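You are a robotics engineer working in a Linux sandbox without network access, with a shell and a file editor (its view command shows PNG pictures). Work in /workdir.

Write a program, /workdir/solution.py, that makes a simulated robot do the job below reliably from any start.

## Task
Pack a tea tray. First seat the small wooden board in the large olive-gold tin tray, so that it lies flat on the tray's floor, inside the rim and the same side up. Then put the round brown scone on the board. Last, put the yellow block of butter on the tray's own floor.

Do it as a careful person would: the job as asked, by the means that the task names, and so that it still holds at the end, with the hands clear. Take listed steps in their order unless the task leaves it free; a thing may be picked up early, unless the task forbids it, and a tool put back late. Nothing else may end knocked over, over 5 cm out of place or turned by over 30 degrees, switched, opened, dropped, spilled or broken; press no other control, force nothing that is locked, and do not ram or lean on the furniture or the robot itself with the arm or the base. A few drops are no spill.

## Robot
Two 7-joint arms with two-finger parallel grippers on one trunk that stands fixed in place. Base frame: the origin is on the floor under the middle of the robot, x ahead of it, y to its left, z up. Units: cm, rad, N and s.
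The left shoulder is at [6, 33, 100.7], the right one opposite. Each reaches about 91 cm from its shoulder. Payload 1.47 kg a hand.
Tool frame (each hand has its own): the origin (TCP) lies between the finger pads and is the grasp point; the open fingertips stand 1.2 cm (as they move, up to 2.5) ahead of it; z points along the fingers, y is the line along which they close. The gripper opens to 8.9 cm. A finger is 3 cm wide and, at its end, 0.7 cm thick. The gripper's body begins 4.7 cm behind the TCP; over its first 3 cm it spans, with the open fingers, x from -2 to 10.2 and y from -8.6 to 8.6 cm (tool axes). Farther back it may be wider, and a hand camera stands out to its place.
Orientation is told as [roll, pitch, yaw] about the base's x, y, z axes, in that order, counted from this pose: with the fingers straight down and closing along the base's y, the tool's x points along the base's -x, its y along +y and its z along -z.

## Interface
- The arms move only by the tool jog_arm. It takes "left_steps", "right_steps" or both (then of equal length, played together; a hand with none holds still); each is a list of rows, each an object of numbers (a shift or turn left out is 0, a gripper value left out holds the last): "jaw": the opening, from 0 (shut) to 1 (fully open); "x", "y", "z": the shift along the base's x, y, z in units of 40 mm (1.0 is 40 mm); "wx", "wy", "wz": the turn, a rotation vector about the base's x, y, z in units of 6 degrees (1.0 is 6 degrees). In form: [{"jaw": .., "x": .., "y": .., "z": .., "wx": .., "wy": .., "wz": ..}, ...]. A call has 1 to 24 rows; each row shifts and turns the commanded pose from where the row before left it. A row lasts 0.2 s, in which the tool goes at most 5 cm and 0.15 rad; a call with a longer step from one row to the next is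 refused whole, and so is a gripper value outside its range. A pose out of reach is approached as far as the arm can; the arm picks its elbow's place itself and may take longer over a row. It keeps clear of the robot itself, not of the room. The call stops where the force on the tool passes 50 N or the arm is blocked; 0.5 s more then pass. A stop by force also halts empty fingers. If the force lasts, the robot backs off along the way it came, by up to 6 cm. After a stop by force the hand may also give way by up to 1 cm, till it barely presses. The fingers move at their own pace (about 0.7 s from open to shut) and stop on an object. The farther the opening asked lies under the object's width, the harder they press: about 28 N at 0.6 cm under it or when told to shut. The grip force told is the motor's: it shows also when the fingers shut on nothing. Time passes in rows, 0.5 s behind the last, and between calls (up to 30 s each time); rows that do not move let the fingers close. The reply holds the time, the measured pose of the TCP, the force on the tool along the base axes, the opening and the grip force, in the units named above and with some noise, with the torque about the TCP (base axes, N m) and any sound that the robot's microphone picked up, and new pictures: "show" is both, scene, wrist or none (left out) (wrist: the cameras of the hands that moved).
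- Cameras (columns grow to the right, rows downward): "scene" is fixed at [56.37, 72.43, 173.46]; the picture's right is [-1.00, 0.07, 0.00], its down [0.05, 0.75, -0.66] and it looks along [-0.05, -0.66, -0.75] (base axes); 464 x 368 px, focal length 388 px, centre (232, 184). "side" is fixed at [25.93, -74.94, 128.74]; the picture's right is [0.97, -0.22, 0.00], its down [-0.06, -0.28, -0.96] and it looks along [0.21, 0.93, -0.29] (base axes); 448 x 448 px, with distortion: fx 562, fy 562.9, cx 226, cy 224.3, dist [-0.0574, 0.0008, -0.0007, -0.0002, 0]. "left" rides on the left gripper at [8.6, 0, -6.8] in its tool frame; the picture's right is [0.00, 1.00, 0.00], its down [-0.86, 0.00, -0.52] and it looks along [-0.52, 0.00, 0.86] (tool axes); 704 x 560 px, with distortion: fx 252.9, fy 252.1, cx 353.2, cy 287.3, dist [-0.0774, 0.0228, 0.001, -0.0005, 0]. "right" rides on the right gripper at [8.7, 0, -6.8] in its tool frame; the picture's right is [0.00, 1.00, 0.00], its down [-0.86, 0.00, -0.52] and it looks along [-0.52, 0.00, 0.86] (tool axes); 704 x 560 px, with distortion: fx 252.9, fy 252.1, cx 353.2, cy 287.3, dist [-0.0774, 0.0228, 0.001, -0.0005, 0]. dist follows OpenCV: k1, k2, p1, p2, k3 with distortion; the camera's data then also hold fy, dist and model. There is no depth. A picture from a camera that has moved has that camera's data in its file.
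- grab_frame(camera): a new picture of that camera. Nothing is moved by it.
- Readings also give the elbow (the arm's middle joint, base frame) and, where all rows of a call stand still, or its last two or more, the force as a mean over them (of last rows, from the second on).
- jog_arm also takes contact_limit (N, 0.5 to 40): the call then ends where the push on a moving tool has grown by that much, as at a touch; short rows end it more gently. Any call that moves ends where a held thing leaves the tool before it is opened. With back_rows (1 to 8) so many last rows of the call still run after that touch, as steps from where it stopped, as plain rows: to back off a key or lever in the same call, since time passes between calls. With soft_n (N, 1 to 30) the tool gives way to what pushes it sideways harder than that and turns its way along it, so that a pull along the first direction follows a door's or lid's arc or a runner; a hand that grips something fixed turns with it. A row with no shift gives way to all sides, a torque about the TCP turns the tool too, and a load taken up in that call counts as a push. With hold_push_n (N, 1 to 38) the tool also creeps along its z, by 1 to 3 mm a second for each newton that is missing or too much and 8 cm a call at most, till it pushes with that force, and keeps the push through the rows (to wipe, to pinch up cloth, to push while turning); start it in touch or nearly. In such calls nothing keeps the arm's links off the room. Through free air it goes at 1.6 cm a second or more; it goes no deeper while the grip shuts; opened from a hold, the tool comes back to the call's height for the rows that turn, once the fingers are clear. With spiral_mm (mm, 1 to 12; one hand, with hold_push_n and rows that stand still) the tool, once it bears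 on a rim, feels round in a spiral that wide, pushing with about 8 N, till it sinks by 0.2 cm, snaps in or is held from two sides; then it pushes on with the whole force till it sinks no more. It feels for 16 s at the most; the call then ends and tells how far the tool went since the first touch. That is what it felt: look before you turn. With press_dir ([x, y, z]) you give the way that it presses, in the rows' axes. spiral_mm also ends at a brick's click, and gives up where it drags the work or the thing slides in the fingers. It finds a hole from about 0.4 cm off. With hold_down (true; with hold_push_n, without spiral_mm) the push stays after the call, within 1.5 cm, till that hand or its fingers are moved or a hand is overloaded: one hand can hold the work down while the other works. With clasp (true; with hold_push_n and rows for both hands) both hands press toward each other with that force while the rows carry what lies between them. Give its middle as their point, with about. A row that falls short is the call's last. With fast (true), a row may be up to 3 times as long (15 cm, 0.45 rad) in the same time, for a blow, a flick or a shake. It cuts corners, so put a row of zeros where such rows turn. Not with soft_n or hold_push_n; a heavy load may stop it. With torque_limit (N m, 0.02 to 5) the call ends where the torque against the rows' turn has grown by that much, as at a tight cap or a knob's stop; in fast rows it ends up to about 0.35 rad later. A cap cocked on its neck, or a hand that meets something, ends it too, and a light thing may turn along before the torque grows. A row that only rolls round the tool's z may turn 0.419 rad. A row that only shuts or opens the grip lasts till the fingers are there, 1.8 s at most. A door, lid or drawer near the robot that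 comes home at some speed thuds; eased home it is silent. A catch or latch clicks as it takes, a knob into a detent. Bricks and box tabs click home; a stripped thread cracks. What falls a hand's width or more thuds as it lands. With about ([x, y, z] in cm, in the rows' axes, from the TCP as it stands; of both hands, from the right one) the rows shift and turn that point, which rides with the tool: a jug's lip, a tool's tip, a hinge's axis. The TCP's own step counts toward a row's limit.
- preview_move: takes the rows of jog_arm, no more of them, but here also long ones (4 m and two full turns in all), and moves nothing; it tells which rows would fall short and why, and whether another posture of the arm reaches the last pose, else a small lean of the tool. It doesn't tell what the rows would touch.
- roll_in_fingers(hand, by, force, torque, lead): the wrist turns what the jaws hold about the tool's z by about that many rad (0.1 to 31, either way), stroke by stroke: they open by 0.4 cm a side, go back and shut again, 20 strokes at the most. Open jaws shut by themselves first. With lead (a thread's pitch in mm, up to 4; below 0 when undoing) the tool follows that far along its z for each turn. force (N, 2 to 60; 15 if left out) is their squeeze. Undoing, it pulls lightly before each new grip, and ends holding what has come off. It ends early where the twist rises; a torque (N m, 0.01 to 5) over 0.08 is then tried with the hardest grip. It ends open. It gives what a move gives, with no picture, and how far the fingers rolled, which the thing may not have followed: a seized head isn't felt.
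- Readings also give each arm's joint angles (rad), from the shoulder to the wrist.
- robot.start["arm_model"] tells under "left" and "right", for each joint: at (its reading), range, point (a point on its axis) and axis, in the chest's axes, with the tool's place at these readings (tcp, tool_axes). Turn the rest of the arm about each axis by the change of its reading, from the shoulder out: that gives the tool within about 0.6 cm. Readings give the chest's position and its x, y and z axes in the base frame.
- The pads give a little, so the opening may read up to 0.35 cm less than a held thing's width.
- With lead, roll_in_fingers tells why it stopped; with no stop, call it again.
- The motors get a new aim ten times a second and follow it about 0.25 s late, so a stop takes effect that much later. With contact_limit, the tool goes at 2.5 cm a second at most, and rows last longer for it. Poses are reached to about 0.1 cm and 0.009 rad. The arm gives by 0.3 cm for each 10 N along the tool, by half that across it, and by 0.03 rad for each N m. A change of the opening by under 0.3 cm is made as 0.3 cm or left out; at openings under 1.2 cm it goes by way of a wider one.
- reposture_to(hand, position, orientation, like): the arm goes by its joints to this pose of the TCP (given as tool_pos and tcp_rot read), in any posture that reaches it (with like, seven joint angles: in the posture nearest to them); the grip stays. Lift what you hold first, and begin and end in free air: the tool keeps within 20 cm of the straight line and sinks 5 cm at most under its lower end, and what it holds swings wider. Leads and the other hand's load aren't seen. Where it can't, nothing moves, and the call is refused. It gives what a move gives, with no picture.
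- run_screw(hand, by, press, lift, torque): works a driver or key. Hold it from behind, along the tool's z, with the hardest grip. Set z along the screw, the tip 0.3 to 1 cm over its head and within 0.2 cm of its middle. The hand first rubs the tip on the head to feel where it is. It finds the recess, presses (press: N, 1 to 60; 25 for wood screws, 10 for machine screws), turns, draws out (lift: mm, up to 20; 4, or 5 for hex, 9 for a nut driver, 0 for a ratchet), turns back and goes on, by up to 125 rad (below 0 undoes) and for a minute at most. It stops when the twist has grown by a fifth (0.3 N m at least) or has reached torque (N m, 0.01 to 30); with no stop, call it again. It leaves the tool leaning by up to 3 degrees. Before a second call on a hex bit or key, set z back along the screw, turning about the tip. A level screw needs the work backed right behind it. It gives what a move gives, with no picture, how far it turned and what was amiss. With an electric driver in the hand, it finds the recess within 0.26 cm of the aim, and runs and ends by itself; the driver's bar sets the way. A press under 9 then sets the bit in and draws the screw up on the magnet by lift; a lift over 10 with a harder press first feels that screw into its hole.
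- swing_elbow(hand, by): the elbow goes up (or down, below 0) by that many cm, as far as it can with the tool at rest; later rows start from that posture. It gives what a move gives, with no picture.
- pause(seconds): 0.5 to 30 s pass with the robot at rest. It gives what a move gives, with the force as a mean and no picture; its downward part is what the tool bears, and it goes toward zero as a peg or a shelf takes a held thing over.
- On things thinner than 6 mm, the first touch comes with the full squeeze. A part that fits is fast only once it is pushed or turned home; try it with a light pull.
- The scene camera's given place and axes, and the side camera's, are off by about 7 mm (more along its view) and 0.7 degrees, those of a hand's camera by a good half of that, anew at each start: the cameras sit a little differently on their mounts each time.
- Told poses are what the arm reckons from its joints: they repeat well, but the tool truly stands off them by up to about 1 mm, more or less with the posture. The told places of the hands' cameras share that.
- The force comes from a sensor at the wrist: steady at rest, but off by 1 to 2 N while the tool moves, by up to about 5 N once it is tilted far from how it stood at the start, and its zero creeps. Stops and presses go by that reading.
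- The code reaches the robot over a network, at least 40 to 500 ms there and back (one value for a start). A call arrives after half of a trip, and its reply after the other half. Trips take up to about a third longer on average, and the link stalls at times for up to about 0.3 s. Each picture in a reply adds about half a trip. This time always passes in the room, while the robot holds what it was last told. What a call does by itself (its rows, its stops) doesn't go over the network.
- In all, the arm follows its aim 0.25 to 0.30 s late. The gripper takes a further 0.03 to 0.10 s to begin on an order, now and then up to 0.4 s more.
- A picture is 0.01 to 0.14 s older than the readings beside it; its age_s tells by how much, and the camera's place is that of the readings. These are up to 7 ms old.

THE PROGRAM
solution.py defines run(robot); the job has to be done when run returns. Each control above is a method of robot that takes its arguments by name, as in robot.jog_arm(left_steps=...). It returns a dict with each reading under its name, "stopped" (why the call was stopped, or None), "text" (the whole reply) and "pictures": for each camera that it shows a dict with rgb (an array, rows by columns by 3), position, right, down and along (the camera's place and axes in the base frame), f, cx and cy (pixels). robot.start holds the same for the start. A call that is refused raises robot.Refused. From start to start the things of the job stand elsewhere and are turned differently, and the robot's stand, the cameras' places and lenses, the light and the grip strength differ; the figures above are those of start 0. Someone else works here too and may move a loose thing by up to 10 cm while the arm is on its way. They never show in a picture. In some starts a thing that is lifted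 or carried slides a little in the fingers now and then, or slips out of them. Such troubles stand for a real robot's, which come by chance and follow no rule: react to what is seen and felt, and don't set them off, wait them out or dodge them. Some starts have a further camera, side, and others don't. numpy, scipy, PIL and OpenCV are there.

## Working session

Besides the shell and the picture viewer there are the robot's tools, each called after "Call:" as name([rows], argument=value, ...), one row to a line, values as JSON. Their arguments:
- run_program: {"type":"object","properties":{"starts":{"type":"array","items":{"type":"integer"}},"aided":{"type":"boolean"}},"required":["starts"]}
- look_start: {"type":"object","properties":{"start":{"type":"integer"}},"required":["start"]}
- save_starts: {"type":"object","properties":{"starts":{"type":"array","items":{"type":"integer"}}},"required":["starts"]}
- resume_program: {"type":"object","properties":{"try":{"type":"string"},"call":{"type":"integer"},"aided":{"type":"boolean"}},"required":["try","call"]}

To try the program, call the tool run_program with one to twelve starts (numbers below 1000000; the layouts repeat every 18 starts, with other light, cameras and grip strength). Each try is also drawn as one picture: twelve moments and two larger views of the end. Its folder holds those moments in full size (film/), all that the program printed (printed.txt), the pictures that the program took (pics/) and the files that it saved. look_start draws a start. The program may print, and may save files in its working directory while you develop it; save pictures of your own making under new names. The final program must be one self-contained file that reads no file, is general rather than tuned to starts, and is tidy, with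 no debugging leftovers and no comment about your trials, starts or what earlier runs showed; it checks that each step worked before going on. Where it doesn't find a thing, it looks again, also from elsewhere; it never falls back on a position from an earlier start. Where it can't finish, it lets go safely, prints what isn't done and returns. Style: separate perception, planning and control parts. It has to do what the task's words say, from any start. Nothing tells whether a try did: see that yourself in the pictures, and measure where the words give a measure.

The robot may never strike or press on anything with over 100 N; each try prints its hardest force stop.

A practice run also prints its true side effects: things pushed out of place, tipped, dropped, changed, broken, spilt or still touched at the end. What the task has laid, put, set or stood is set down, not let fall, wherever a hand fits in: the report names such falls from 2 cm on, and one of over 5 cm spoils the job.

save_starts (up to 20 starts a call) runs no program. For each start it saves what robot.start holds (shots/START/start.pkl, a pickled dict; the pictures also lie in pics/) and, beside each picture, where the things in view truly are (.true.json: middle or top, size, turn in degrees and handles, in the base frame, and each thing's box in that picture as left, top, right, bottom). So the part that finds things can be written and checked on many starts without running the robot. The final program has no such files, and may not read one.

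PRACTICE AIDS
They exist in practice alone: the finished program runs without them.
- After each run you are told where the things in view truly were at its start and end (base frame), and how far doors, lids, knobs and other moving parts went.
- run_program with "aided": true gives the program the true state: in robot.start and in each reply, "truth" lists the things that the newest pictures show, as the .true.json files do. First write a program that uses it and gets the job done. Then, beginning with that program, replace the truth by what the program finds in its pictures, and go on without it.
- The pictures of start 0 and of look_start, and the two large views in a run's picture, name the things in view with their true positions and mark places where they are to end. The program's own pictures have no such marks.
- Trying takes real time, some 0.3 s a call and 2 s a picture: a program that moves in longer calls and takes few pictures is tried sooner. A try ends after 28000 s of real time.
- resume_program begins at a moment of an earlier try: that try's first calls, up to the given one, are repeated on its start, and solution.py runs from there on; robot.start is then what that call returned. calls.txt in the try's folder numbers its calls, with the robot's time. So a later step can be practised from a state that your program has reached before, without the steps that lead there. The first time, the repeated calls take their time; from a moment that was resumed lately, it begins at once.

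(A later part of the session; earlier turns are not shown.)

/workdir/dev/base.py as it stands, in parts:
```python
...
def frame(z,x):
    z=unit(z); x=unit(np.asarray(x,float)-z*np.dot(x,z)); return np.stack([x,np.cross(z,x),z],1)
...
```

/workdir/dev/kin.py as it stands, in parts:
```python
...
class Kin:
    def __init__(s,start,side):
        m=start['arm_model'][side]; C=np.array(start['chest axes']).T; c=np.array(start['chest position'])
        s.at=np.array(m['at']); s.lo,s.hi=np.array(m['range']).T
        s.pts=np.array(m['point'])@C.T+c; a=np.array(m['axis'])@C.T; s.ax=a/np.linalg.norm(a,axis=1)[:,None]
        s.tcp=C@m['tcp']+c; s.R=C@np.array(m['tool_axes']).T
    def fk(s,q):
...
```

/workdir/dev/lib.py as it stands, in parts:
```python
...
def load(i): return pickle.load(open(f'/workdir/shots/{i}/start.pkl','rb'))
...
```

Call:
run_program(starts=[5], aided=true)

```text
start 5: the program ran to its end; ended at 42 s after 16 calls; force stops 0; side effects: butter block broken; picture: runs/006_start5/film.png
truly, at the start (base frame, cm): narrow pine board middle [63.0, 24.0, 95.9], turned -90.0 degrees; tin tray top [61.0, -7.0, 91.4], turned 0.0 degrees; scone middle [53.0, -32.9, 94.0], turned 99.0 degrees; block of butter middle [87.2, 15.5, 92.3], turned 2.0 degrees; ramekin middle [63.0, 24.0, 93.3], turned -90.0 degrees; tin tray middle [61.0, -7.0, 91.9], turned 0.0 degrees
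truly, at the end (base frame, cm): narrow pine board middle [63.0, 24.0, 95.9], turned -90.0 degrees; tin tray top [61.0, -7.0, 91.4], turned 0.0 degrees; scone middle [53.0, -32.9, 94.0], turned 99.0 degrees; block of butter middle [87.3, 15.6, 92.3], turned 2.0 degrees; mint sauce jar middle [90.0, 1.0, 96.3], turned -90.0 degrees; biscuit tub lid middle [93.0, 29.0, 99.9], turned -90.0 degrees; shortcake biscuit middle [93.0, 26.0, 94.4], turned -88.0 degrees; pickled onions jar middle [97.0, 9.0, 96.3], turned -90.0 degrees; shortcake biscuit middle [93.0, 26.0, 93.2], turned -89.0 degrees; shortcake biscuit middle [93.0, 26.0, 92.0], turned -90.0 degrees; biscuit tub middle [93.0, 29.0, 95.2], turned -90.0 degrees; ramekin middle [63.0, 24.0, 93.3], turned -90.0 degrees; shortcake biscuit middle [93.0, 32.0, 94.4], turned -92.0 degrees; soya carton middle [84.0, -9.5, 101.4], turned -82.0 degrees; empty water bottle middle [99.0, -2.0, 105.5], turned -90.0 degrees; empty water bottle middle [97.5, -11.5, 105.5], turned -90.0 degrees
 1.0, 0.0], [0.0, 0.0, 1.0]]
want [ 0.  -0.3  0.   1.7  0.   1.7  0. ] [ 43.4  33.  119.4]
mid t 16.0 p [43.39, 33.06, 119.41] rot [0.0, 0.045, 3.141] F [0.0, -0.1, -0.1] T [0.01, 0.0, 0.01] w 8.89 g 0.1 q [-0.012, -0.302, 0.009, 1.702, 0.003, 1.698, -0.003] 
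    chest axes: [[1.0, 0.0, 0.0], [0.0, 1.0, 0.0], [0.0, 0.0, 1.0]]
pre t 20.1 p [82.41, 15.29, 100.47] rot [0.001, 0.548, -3.11] F [0.9, -0.6, -0.5] T [0.07, 0.08, 0.05] w 7.49 g 0.0 q [0.192, 0.787, 0.126, 1.004, -0.316, 0.846, 0.438] 
at t 24.6 p [86.61, 15.49, 93.77] rot [0.002, 0.546, -3.1] F [0.6, -0.4, -0.3] T [0.05, 0.06, 0.03] w 7.49 g 0.1 q [0.209, 1.101, 0.106, 0.641, -0.302, 0.888, 0.403] 
jaw 5.80 t 26.4 p [86.61, 15.49, 93.81] rot [0.002, 0.548, -3.1] F [0.5, -0.2, -0.4] T [0.02, 0.04, 0.02] w 5.8 g 0.0 q [0.209, 1.1, 0.106, 0.642, -0.304, 0.888, 0.403] 
jaw 5.45 t 27.7 p [86.61, 15.5, 93.82] rot [0.002, 0.548, -3.1] F [0.4, -0.3, -0.4] T [0.04, 0.02, 0.03] w 5.41 g 0.1 q [0.209, 1.1, 0.106, 0.642, -0.304, 0.888, 0.403] 
jaw 5.10 t 29.1 p [86.61, 15.49, 93.82] rot [0.002, 0.548, -3.1] F [0.3, -0.5, -0.3] T [0.04, -0.01, 0.02] w 5.07 g 0.3 q [0.209, 1.1, 0.106, 0.642, -0.304, 0.888, 0.403] 
jaw 4.75 t 30.5 p [86.6, 15.51, 93.84] rot [0.002, 0.548, -3.1] F [0.5, -0.4, 0.1] T [0.07, 0.08, 0.02] w 4.84 g 4.0 q [0.209, 1.1, 0.106, 0.642, -0.304, 0.888, 0.403] 
jaw 0.00 t 32.0 p [86.57, 15.49, 93.91] rot [0.003, 0.549, -3.1] F [0.6, -0.2, 1.4] T [-0.01, -0.1, 0.04] w 4.29 g 26.4 q [0.209, 1.093, 0.106, 0.653, -0.304, 0.881, 0.405] 
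lift t 33.5 p [86.6, 15.4, 95.62] rot [-0.009, 0.546, -3.116] F [0.5, -0.5, -1.7] T [0.07, 0.01, 0.04] w 4.21 g 23.4 q [0.222, 1.136, 0.106, 0.522, -0.295, 0.97, 0.372] 
{'name': 'block of butter', 'centre': [87.2, 15.5, 94.1], 'size': [8.0, 5.0, 2.7], 'yaw': 2.0, 'tilt': 1, 'foot_top_z': [92.7, 95.4]}
down t 37.6 p [86.63, 15.46, 93.94] rot [0.004, 0.553, -3.107] F [0.2, -0.2, 0.1] T [0.0, 0.11, 0.02] w 4.21 g 24.1 q [0.208, 1.087, 0.106, 0.663, -0.302, 0.873, 0.398] stopped in row 15 (left hand): the force on the tool changed by as much as was asked; the commanded pose now lies on the row's line, as far along as the tool got
jaw 7.50 t 39.4 p [86.63, 15.46, 93.95] rot [0.003, 0.553, -3.098] F [0.6, -0.3, -0.3] T [0.04, 0.06, 0.03] w 7.44 g 0.1 q [0.211, 1.091, 0.101, 0.658, -0.302, 0.876, 0.408] 
out t 42.0 p [80.4, 15.23, 103.87] rot [0.002, 0.551, -3.107] F [0.6, -0.5, -0.4] T [0.06, 0.05, 0.06] w 7.44 g 0.0 q [0.202, 0.681, 0.115, 1.086, -0.302, 0.867, 0.442]
```

```bash
cd /workdir; cut -c1-260 runs/*_start5/printed.txt | head -18
```

```text
want [ 1.47 -0.6  -0.76  1.8  -0.41  1.78 -2.13] [ 40.2  23.  116.6]
small t 1.3 p [40.17, 22.96, 116.56] rot [0.0, 0.0, 0.3] F [0.0, -0.2, 0.0] T [0.02, 0.01, 0.0] w 8.89 g 0.0 q [1.424, -0.572, -0.742, 1.801, -0.382, 1.772, -2.152] 
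    chest axes: [[1.0, 0.0, 0.0], [0.0, 1.0, 0.0], [0.0, 0.0, 1.0]]
want [ 1.47 -0.6  -0.76  1.8  -0.41  1.78  0.77] [ 40.2  23.  116.6]
j7 t 5.7 p [40.17, 22.96, 116.58] rot [0.0, 0.0, -3.089] F [-0.3, 0.0, 0.0] T [0.0, -0.05, 0.01] w 8.89 g 0.0 q [1.429, -0.576, -0.744, 1.799, -0.384, 1.772, 0.745] 
    chest axes: [[1.0, 0.0, 0.0], [0.0, 1.0, 0.0], [0.0, 0.0, 1.0]]
want [ 0.  -0.3  0.   1.7  0.   1.7  0. ] [ 43.4  33.  119.4]
mid t 8.4 p [43.44, 32.96, 119.41] rot [0.0, 0.04, -3.138] F [-0.1, 0.3, 0.1] T [-0.04, -0.01, 0.0] w 8.89 g 0.0 q [0.002, -0.297, 0.0, 1.695, -0.002, 1.703, 0.003] 
    chest axes: [[1.0, 0.0, 0.0001], [0.0, 1.0, 0.0], [-0.0001, 0.0, 1.0]]
want [-0.99  0.3   0.54  1.8   0.92  1.63  2.33] [ 54.7  35.9 105.2]
other t 12.2 p [54.78, 35.89, 105.19] rot [-1.167, -0.236, 0.002] F [2.4, -2.5, 1.1] T [0.3, 0.16, -0.29] w 8.89 g 0.1 q [-0.946, 0.291, 0.489, 1.798, 0.93, 1.639, 2.328] 
    chest axes: [[1.0, 0.0, 0.0], [0.0, 1.0, 0.0], [0.0, 0.0, 1.0]]
want [ 0.  -0.3  0.   1.7  0.   1.7  0. ] [ 43.4  33.  119.4]
mid t 16.0 p [43.39, 33.06, 119.41] rot [0.0, 0.045, 3.141] F [0.0, -0.1, -0.1] T [0.01, 0.0, 0.01] w 8.89 g 0.1 q [-0.012, -0.302, 0.009, 1.702, 0.003, 1.698, -0.003] 
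    chest axes: [[1.0, 0.0, 0.0], [0.0, 1.0, 0.0], [0.0, 0.0, 1.0]]
pre t 20.1 p [82.41, 15.29, 100.47] rot [0.001, 0.548, -3.11] F [0.9, -0.6, -0.5] T [0.07, 0.08, 0.05] w 7.49 g 0.0 q [0.192, 0.787, 0.126, 1.004, -0.316, 0.846, 0.438] 
at t 24.6 p [86.61, 15.49, 93.77] rot [0.002, 0.546, -3.1] F [0.6, -0.4, -0.3] T [0.05, 0.06, 0.03] w 7.49 g 0.1 q [0.209, 1.101, 0.106, 0.641, -0.302, 0.888, 0.403] 
jaw 5.80 t 26.4 p [86.61, 15.49, 93.81] rot [0.002, 0.548, -3.1] F [0.5, -0.2, -0.4] T [0.02, 0.04, 0.02] w 5.8 g 0.0 q [0.209, 1.1, 0.106, 0.642, -0.304, 0.888, 0.403] 
```

```bash
mkdir -p /workdir/parts; cd /workdir/parts
cat > 00_head.py <<'E'
"""Pack a tea tray: the board into the tray, the scone onto the board, the butter beside it.

The file has four parts: perception (pictures to things), planning (things to paths),
control (paths to robot calls) and the job itself. Units are cm, rad and N, in the base frame.
"""
from dataclasses import dataclass, field, replace
from itertools import product

import cv2
import numpy as np
from scipy import ndimage
from scipy.spatial.transform import Rotation

# The room: the worktop's height, and the wall cupboards over its back part.
WORKTOP = 91.0
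CUPBOARD_RISE = 33.5
CUPBOARD_SETBACK = 27.0
CLUTTER_HEIGHT = 13.0

# The things: length, width and height.
SIZES = {
    "tray": (36.0, 30.0, 1.8),
    "board": (17.0, 10.0, 0.8),
    "ramekin": (8.6, 8.6, 4.5),
    "scone": (6.8, 6.8, 4.8),
    "butter": (8.0, 5.0, 2.7),
}
CORNER_RADII = {"tray": 7.0, "board": 0.0, "ramekin": 4.3, "scone": 3.4, "butter": 0.0}
TRAY_FLOOR = 0.4
TRAY_WALL = 1.5

# The hand.
FULL_OPENING = 8.9
FINGER_HALF_WIDTH = 1.5
FINGERS_DOWN = np.diag([-1.0, 1.0, -1.0])

UP = np.array([0.0, 0.0, 1.0])


class Trouble(Exception):
    """A step did not work out; the message says how."""


# ======================================================================================
# Geometry
# ======================================================================================

def unit(vectors):
    vectors = np.asarray(vectors, float)
    return vectors / np.linalg.norm(vectors, axis=-1, keepdims=True)


def heading(angle):
    return np.array([np.cos(angle), np.sin(angle), 0.0])


def turn(axis, angle):
    return Rotation.from_rotvec(np.asarray(axis) * angle).as_matrix()


def axes_from(z, x):
    """The rotation whose z axis is z and whose x axis lies nearest to x."""
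    z = unit(z)
    x = unit(x - z * np.dot(x, z))
    return np.stack([x, np.cross(z, x), z], axis=1)


def make_pose(position, rotation):
    pose = np.eye(4)
    pose[:3, :3], pose[:3, 3] = rotation, position
    return pose


def shifted(poses, shift):
    poses = np.array(poses)
    poses[..., :3, 3] += shift
    return poses


def backed(poses, distance):
    """Poses drawn back along their own z axis."""
    return shifted(poses, -distance * poses[..., :3, 2])


def transform(poses, points):
    return points @ np.swapaxes(poses[..., :3, :3], -1, -2) + poses[..., None, :3, 3]


def difference(start, goal):
    """The shift and the rotation vector that lead from one pose to another."""
    rotation = goal[..., :3, :3] @ np.swapaxes(start[..., :3, :3], -1, -2)
    return goal[..., :3, 3] - start[..., :3, 3], Rotation.from_matrix(rotation).as_rotvec()


def advanced(poses, shift, rotation_vector):
    poses = shifted(poses, shift)
    poses[..., :3, :3] = Rotation.from_rotvec(rotation_vector).as_matrix() @ poses[..., :3, :3]
    return poses


@dataclass(frozen=True)
class Thing:
    """A thing's middle and axes; its x axis runs along its length."""
    name: str
    pose: np.ndarray
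    score: float = 1.0

    @classmethod
    def resting(cls, name, place, yaw, level):
        centre = [place[0], place[1], level + SIZES[name][2] / 2]
        return cls(name, make_pose(centre, turn(UP, yaw)))

    @property
    def size(self):
        return np.array(SIZES[self.name])

    @property
    def centre(self):
        return self.pose[:3, 3]

    @property
    def yaw(self):
        return np.arctan2(self.pose[1, 0], self.pose[0, 0])

    @property
    def tilt(self):
        return np.arccos(min(1.0, abs(self.pose[2, 2])))

    @property
    def half_height(self):
        return np.abs(self.pose[2, :3]) @ self.size / 2

    @property
    def foot(self):
        return self.centre[2] - self.half_height

    @property
    def top(self):
        return self.centre[2] + self.half_height

    def outline(self, inset=0.0):
        """Points round the thing in its own x-y plane."""
        radius = max(CORNER_RADII[self.name] - inset, 0.0)
        half = self.size[:2] / 2 - inset - radius
        angles = np.linspace(0, np.pi / 2, 7 if radius else 1)
        return np.array([[*(half * signs), 0.0] + radius * heading(quarter * np.pi / 2 + angle)
                         for quarter, signs in enumerate([(1, 1), (-1, 1), (-1, -1), (1, -1)])
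                         for angle in angles])

    def plan_distance(self, points):
        """Signed distance from the thing's outline as seen from above, below 0 inside."""
        radius = CORNER_RADII[self.name]
        local = (np.asarray(points)[..., :2] - self.centre[:2]) @ turn(UP, self.yaw)[:2, :2]
        beyond = np.abs(local) - (self.size[:2] / 2 - radius)
        return np.linalg.norm(np.maximum(beyond, 0), axis=-1) + np.minimum(beyond.max(-1), 0) - radius


@dataclass(frozen=True)
class Edge:
    """A straight edge of the worktop."""
    inward: np.ndarray
    offset: float

    def depth(self, points):
        return np.asarray(points)[..., :2] @ self.inward[:2] - self.offset


@dataclass
class Scene:
    """What is known of the worktop: its things, its edges (the front one first) and its clutter."""
    things: dict = field(default_factory=dict)
    edges: list = field(default_factory=list)
    clutter_distance: object = None

    def edge_distance(self, points):
        """Signed distance from the worktop's outline, below 0 on the worktop."""
        return np.max([-edge.depth(points) for edge in self.edges], axis=0)

    @property
    def tray_floor(self):
        return self.things["tray"].foot + TRAY_FLOOR

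E
cat > 30_planning.py <<'E'

# ======================================================================================
# Planning
# ======================================================================================

def linkage_angle(opening):
    return np.interp(opening, [0.0, 1.5, 3.0, 4.5, 6.0, 7.5, FULL_OPENING], [0.85, 0.72, 0.59, 0.46, 0.32, 0.16, 0.0])


def fingertip_reach(opening):
    """How far the fingertips stand ahead of the TCP."""
    angle = linkage_angle(opening)
    return 3.55 * np.sin(angle) + 4.2 * np.cos(angle) - 3.0


def hand_spheres(opening):
    """Rows of x, y, z and radius that cover the hand, in the tool frame."""
    angle, tip, side = linkage_angle(opening), fingertip_reach(opening), opening / 2
    knuckle = (3.5 + 4.1 * np.cos(angle) - 2.0 * np.sin(angle), -9.1 + 4.1 * np.sin(angle) + 2.0 * np.cos(angle))
    half = [(1.15, side + 0.35, tip - 0.35, 0.4), (-1.15, side + 0.35, tip - 0.35, 0.4),
            (0.8, side + 0.5, tip - 2.5, 0.9), (-0.8, side + 0.5, tip - 2.5, 0.9),
            (0.0, side + 2.2, tip - 5.4, 1.4), (0.0, *knuckle, 1.2),
            (0.0, 2.9, -7.0, 2.6), (0.0, 1.8, -11.0, 3.7)]
    middle = [(9.0, 0.0, -7.8, 3.0), (5.5, 0.0, -10.0, 1.8), (-4.0, 0.0, -10.0, 2.9),
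              (0.0, 0.0, -16.0, 4.8), (0.0, 0.0, -21.0, 4.8), (0.0, 0.0, -25.0, 5.2)]
    return np.array(half + [(x, -y, z, r) for x, y, z, r in half] + middle)


def load_spheres(thing):
    """Rows of x, y, z and radius that cover a carried thing, in its own frame."""
    if thing.name == "scone":
        return np.array([(1.6 * x, 1.6 * y, -0.5, 1.9) for x, y in [(1, 0), (-1, 0), (0, 1), (0, -1)]])
    radius = thing.size[2] / 2
    xs, ys = (np.linspace(-half, half, int(half / 2) + 2) for half in thing.size[:2] / 2 - 0.7 * radius)
    return np.array([(x, y, 0.0, radius) for x, y in product(xs, ys)])


class Arm:
    """The kinematics of one arm, for many postures at once."""
    LEVER = 30.0
    LINK_RADII = np.array([6.5, 6.5, 6.0, 6.0, 5.5, 5.5, 5.5, 5.0, 5.0])

    def __init__(self, start, side):
        model = start["arm_model"][side]
        chest = make_pose(start["chest position"], np.transpose(start["chest axes"]))
        self.zero = np.array(model["at"])
        self.low, self.high = np.transpose(model["range"])
        self.points = transform(chest, np.array(model["point"]))
        self.axes = unit(np.array(model["axis"]) @ chest[:3, :3].T)
        self.tool = chest @ make_pose(model["tcp"], np.transpose(model["tool_axes"]))
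        self.shoulder = self.points[0]

    def forward(self, joints):
        """The tool's poses, and a point on each joint's axis with that axis."""
        count = len(joints)
        rotation, offset = np.tile(np.eye(3), (count, 1, 1)), np.zeros((count, 3))
        points, axes = np.empty((count, 7, 3)), np.empty((count, 7, 3))
        for i, (point, axis) in enumerate(zip(self.points, self.axes)):
            points[:, i], axes[:, i] = rotation @ point + offset, rotation @ axis
            angle, cross = (joints[:, i] - self.zero[i])[:, None, None], np.cross(np.eye(3), axis)
            rotation = rotation @ (np.eye(3) + np.sin(angle) * cross + (1 - np.cos(angle)) * (cross @ cross))
            offset = points[:, i] - rotation @ point
        carrier = np.tile(np.eye(4), (count, 1, 1))
        carrier[:, :3, :3], carrier[:, :3, 3] = rotation, offset
        return carrier @ self.tool, points, axes

    def solve(self, goals, joints, rounds):
        """Go toward the goals by least joint motion, as the robot does; tell which were reached."""
        for _ in range(rounds):
            tool, points, axes = self.forward(joints)
            shift, spin = difference(tool, goals)
            error = np.hstack([shift / self.LEVER, spin])
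            size = np.linalg.norm(error, axis=1, keepdims=True)
            jacobian = np.concatenate([np.cross(axes, tool[:, None, :3, 3] - points) / self.LEVER, axes], axis=2)
            normal = np.swapaxes(jacobian, 1, 2) @ jacobian + 1e-3 * np.eye(6)
            step = jacobian @ np.linalg.solve(normal, (error / np.maximum(1, size / 0.5))[..., None])
            joints = np.clip(joints + step[..., 0], self.low + 0.06, self.high - 0.06)
        return joints, size[:, 0] < 0.01

    def spheres(self, joints, opening):
        """The tool's poses, and the centres and radii of spheres that cover the arm and the hand."""
        tool, points, axes = self.forward(joints)
        shoulder, upper, elbow, wrist = (points[:, i] for i in (1, 2, 3, 4))
        bend = wrist + axes[:, 4] * np.sum((elbow - wrist) * axes[:, 4], axis=1, keepdims=True)
        links = [(shoulder + upper) / 2, upper, elbow + 3.5 * axes[:, 3], elbow - 3.5 * axes[:, 3],
                 0.75 * bend + 0.25 * wrist, (bend + wrist) / 2, 0.25 * bend + 0.75 * wrist,
                 wrist + 3.5 * axes[:, 5], wrist - 3.5 * axes[:, 5]]
        hand = hand_spheres(opening)
        centres = np.concatenate([np.stack(links, axis=1), transform(tool, hand[:, :3])], axis=1)
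        return tool, centres, np.concatenate([self.LINK_RADII, hand[:, 3]])

    def strain(self, joints):
        """A cost for postures near a joint's end, with the elbow folded tight or stretched."""
        room = np.minimum(joints - self.low, self.high - joints)
        elbow = np.maximum(joints[:, 3] - 2.5, 0) + np.maximum(0.6 - joints[:, 3], 0)
        return 40 * np.sum(np.maximum(0.35 - room, 0) ** 2, axis=1) + 25 * elbow ** 2


class Room:
    """What an arm has to keep clear of, as costs that rise from 0 at the wanted gap to 10 at a touch."""

    def __init__(self, scene, other_arm, ignore=()):
        self.front = scene.edges[0]
        self.other_centres, self.other_radii = other_arm
        self.grounds = [(scene.edge_distance, WORKTOP, 0.3, 10.0)]
        self.solids = [(scene.clutter_distance, WORKTOP + CLUTTER_HEIGHT, 2.0, 2.0)]
        for name, thing in scene.things.items():
            if name == "tray":
                self.grounds.append((thing.plan_distance, scene.tray_floor, 0.3, 10.0))
                self.solids.append((lambda points, tray=thing: np.abs(tray.plan_distance(points) + TRAY_WALL / 2)
                                    - TRAY_WALL / 2, thing.top, 0.9, 10.0))
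            elif name not in ignore:
                self.solids.append((thing.plan_distance, thing.top, 0.9, 10.0))

    @staticmethod
    def _cost(gaps, wanted, weight):
        return weight * np.maximum(1 - gaps / wanted, 0) ** 2

    def _prism_costs(self, prisms, centres, radii):
        total = np.zeros(len(centres))
        for plan_distance, top, wanted, weight in prisms:
            near = centres[..., 2] - radii < top + wanted
            points = centres[near]
            beside, above = plan_distance(points), points[:, 2] - top
            gaps = np.full(near.shape, np.inf)
            gaps[near] = np.hypot(np.maximum(beside, 0), np.maximum(above, 0)) + np.minimum(np.maximum(beside, above), 0)
            total += self._cost((gaps - radii).min(axis=1), wanted, weight)
        return total

    def load_cost(self, centres, radii):
        return self._prism_costs(self.solids, centres, radii)

    def arm_cost(self, centres, radii):
        total = self._prism_costs(self.grounds + self.solids, centres, radii)
        centres, radii = centres[:, radii > 2.8], radii[radii > 2.8]
        before, under = CUPBOARD_SETBACK - self.front.depth(centres), WORKTOP + CUPBOARD_RISE - centres[..., 2]
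        gaps = np.hypot(np.maximum(before, 0), np.maximum(under, 0)) + np.minimum(np.maximum(before, under), 0)
        total += self._cost((gaps - radii).min(axis=1), 4.0, 10.0)
        gaps = np.full(radii.shape, np.inf)
        for centre, radius in zip(self.other_centres, self.other_radii):
            gaps = np.minimum(gaps, np.linalg.norm(centres - centre, axis=-1) - radius)
        return total + self._cost((gaps - radii).min(axis=1), 6.0, 10.0)


@dataclass
class Options:
    """Alternatives for one arm, each with its cost, first and last posture, and its row in a list of poses."""
    cost: np.ndarray
    first: np.ndarray
    last: np.ndarray
    row: np.ndarray

    def take(self, index):
        return Options(self.cost[index], self.first[index], self.last[index], self.row[index])

    def best(self, count):
        return self.take(np.argsort(self.cost)[:count])


class Planner:
    """Chooses postures and paths for one arm by playing them through on its model."""
    TOO_COSTLY = 16.0

    def __init__(self, arm, joints, room):
        self.arm, self.joints, self.room = arm, joints, room
        self.random = np.random.default_rng(0)

    def posture_cost(self, joints, opening, load=None):
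        tool, centres, radii = self.arm.spheres(joints, opening)
        cost = self.arm.strain(joints) + self.room.arm_cost(centres, radii)
        from_column = centres[:, 6:] - self.arm.shoulder
        from_column[..., 2] = np.maximum(from_column[..., 2] - 4, 0)
        cost += 0.15 * np.maximum(14 - (np.linalg.norm(from_column, axis=-1) - radii[6:]).min(axis=1), 0) ** 2
        cost += 0.04 * np.maximum(self.arm.shoulder[2] + 18 - centres[:, 1, 2], 0)
        if load is not None:
            cost += self.room.load_cost(transform(tool, load[..., :3]), load[..., 3])
        return cost

    def postures(self, goals, costs, opening, keep):
        """The best postures that put the tool at any of the goals."""
        row = np.repeat(np.arange(len(goals)), max(6, 1500 // len(goals)))
        seeds = self.joints + self.random.normal(size=(len(row), 7)) * self.random.uniform(0.1, 1.2, (len(row), 1))
        seeds[:, 6] = self.random.uniform(-2.8, 2.8, len(row))
        joints, reached = self.arm.solve(goals[row], np.clip(seeds, self.arm.low, self.arm.high), 30)
        travel = np.abs(joints - self.joints) @ [0.12, 0.12, 0.12, 0.1, 0.1, 0.1, 0.05]
        strain = self.posture_cost(joints, opening)
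        best = np.argsort(np.where(reached, costs[row] + travel + strain, np.inf))[:keep]
        return Options(np.where(reached, costs[row] + travel, np.inf), joints, joints, row).take(best)

    def follow(self, joints, legs, opening, load=None):
        """The cost and the last postures of straight tool paths through the poses of the legs."""
        worst, travel = self.posture_cost(joints, opening, load), np.zeros(len(joints))
        start = self.arm.forward(joints)[0]
        for goal in legs:
            shift, spin = difference(start, goal)
            steps = 1 + int(max(np.linalg.norm(shift, axis=1).max() / 3, np.linalg.norm(spin, axis=1).max() / 0.25))
            for part in np.arange(1, steps + 1) / steps:
                moved, reached = self.arm.solve(advanced(start, part * shift, part * spin), joints, 3)
                travel += np.linalg.norm(moved - joints, axis=1)
                joints = moved
                worst = np.maximum(worst, np.where(reached, self.posture_cost(joints, opening, load), np.inf))
            start = goal
        return worst + 0.25 * travel, joints

    def transit(self, goal, opening):
        """Postures that lead through free air to the goal, by way of one more if need be."""
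        count = 300
        ways = np.where(self.random.random((count, 1)) < 0.5, self.joints, goal)
        ways = ways + (((self.joints + goal) / 2 - ways) * self.random.random((count, 1))
                       + self.random.normal(size=(count, 7)) * self.random.uniform(0.05, 0.6, (count, 1)))
        ways[0] = (self.joints + goal) / 2
        ways = np.clip(ways, self.arm.low + 0.2, self.arm.high - 0.2)
        cost = np.zeros(count)
        for end, part in product((self.joints, goal), np.linspace(0.06, 1, 16)):
            between = end + part * (ways - end)
            tool, centres, radii = self.arm.spheres(between, opening)
            berth = self.room.arm_cost(centres, radii + 3 * min(1.0, 2 * part))
            cost = np.maximum(cost, self.posture_cost(between, opening) + 0.02 * np.minimum(berth, 200))
        cost += 0.4 * (np.linalg.norm(ways - self.joints, axis=1) + np.linalg.norm(ways - goal, axis=1))
        best = np.argmin(cost)
        return [ways[best], goal], cost[best]

E
```

```text
(no output)
```

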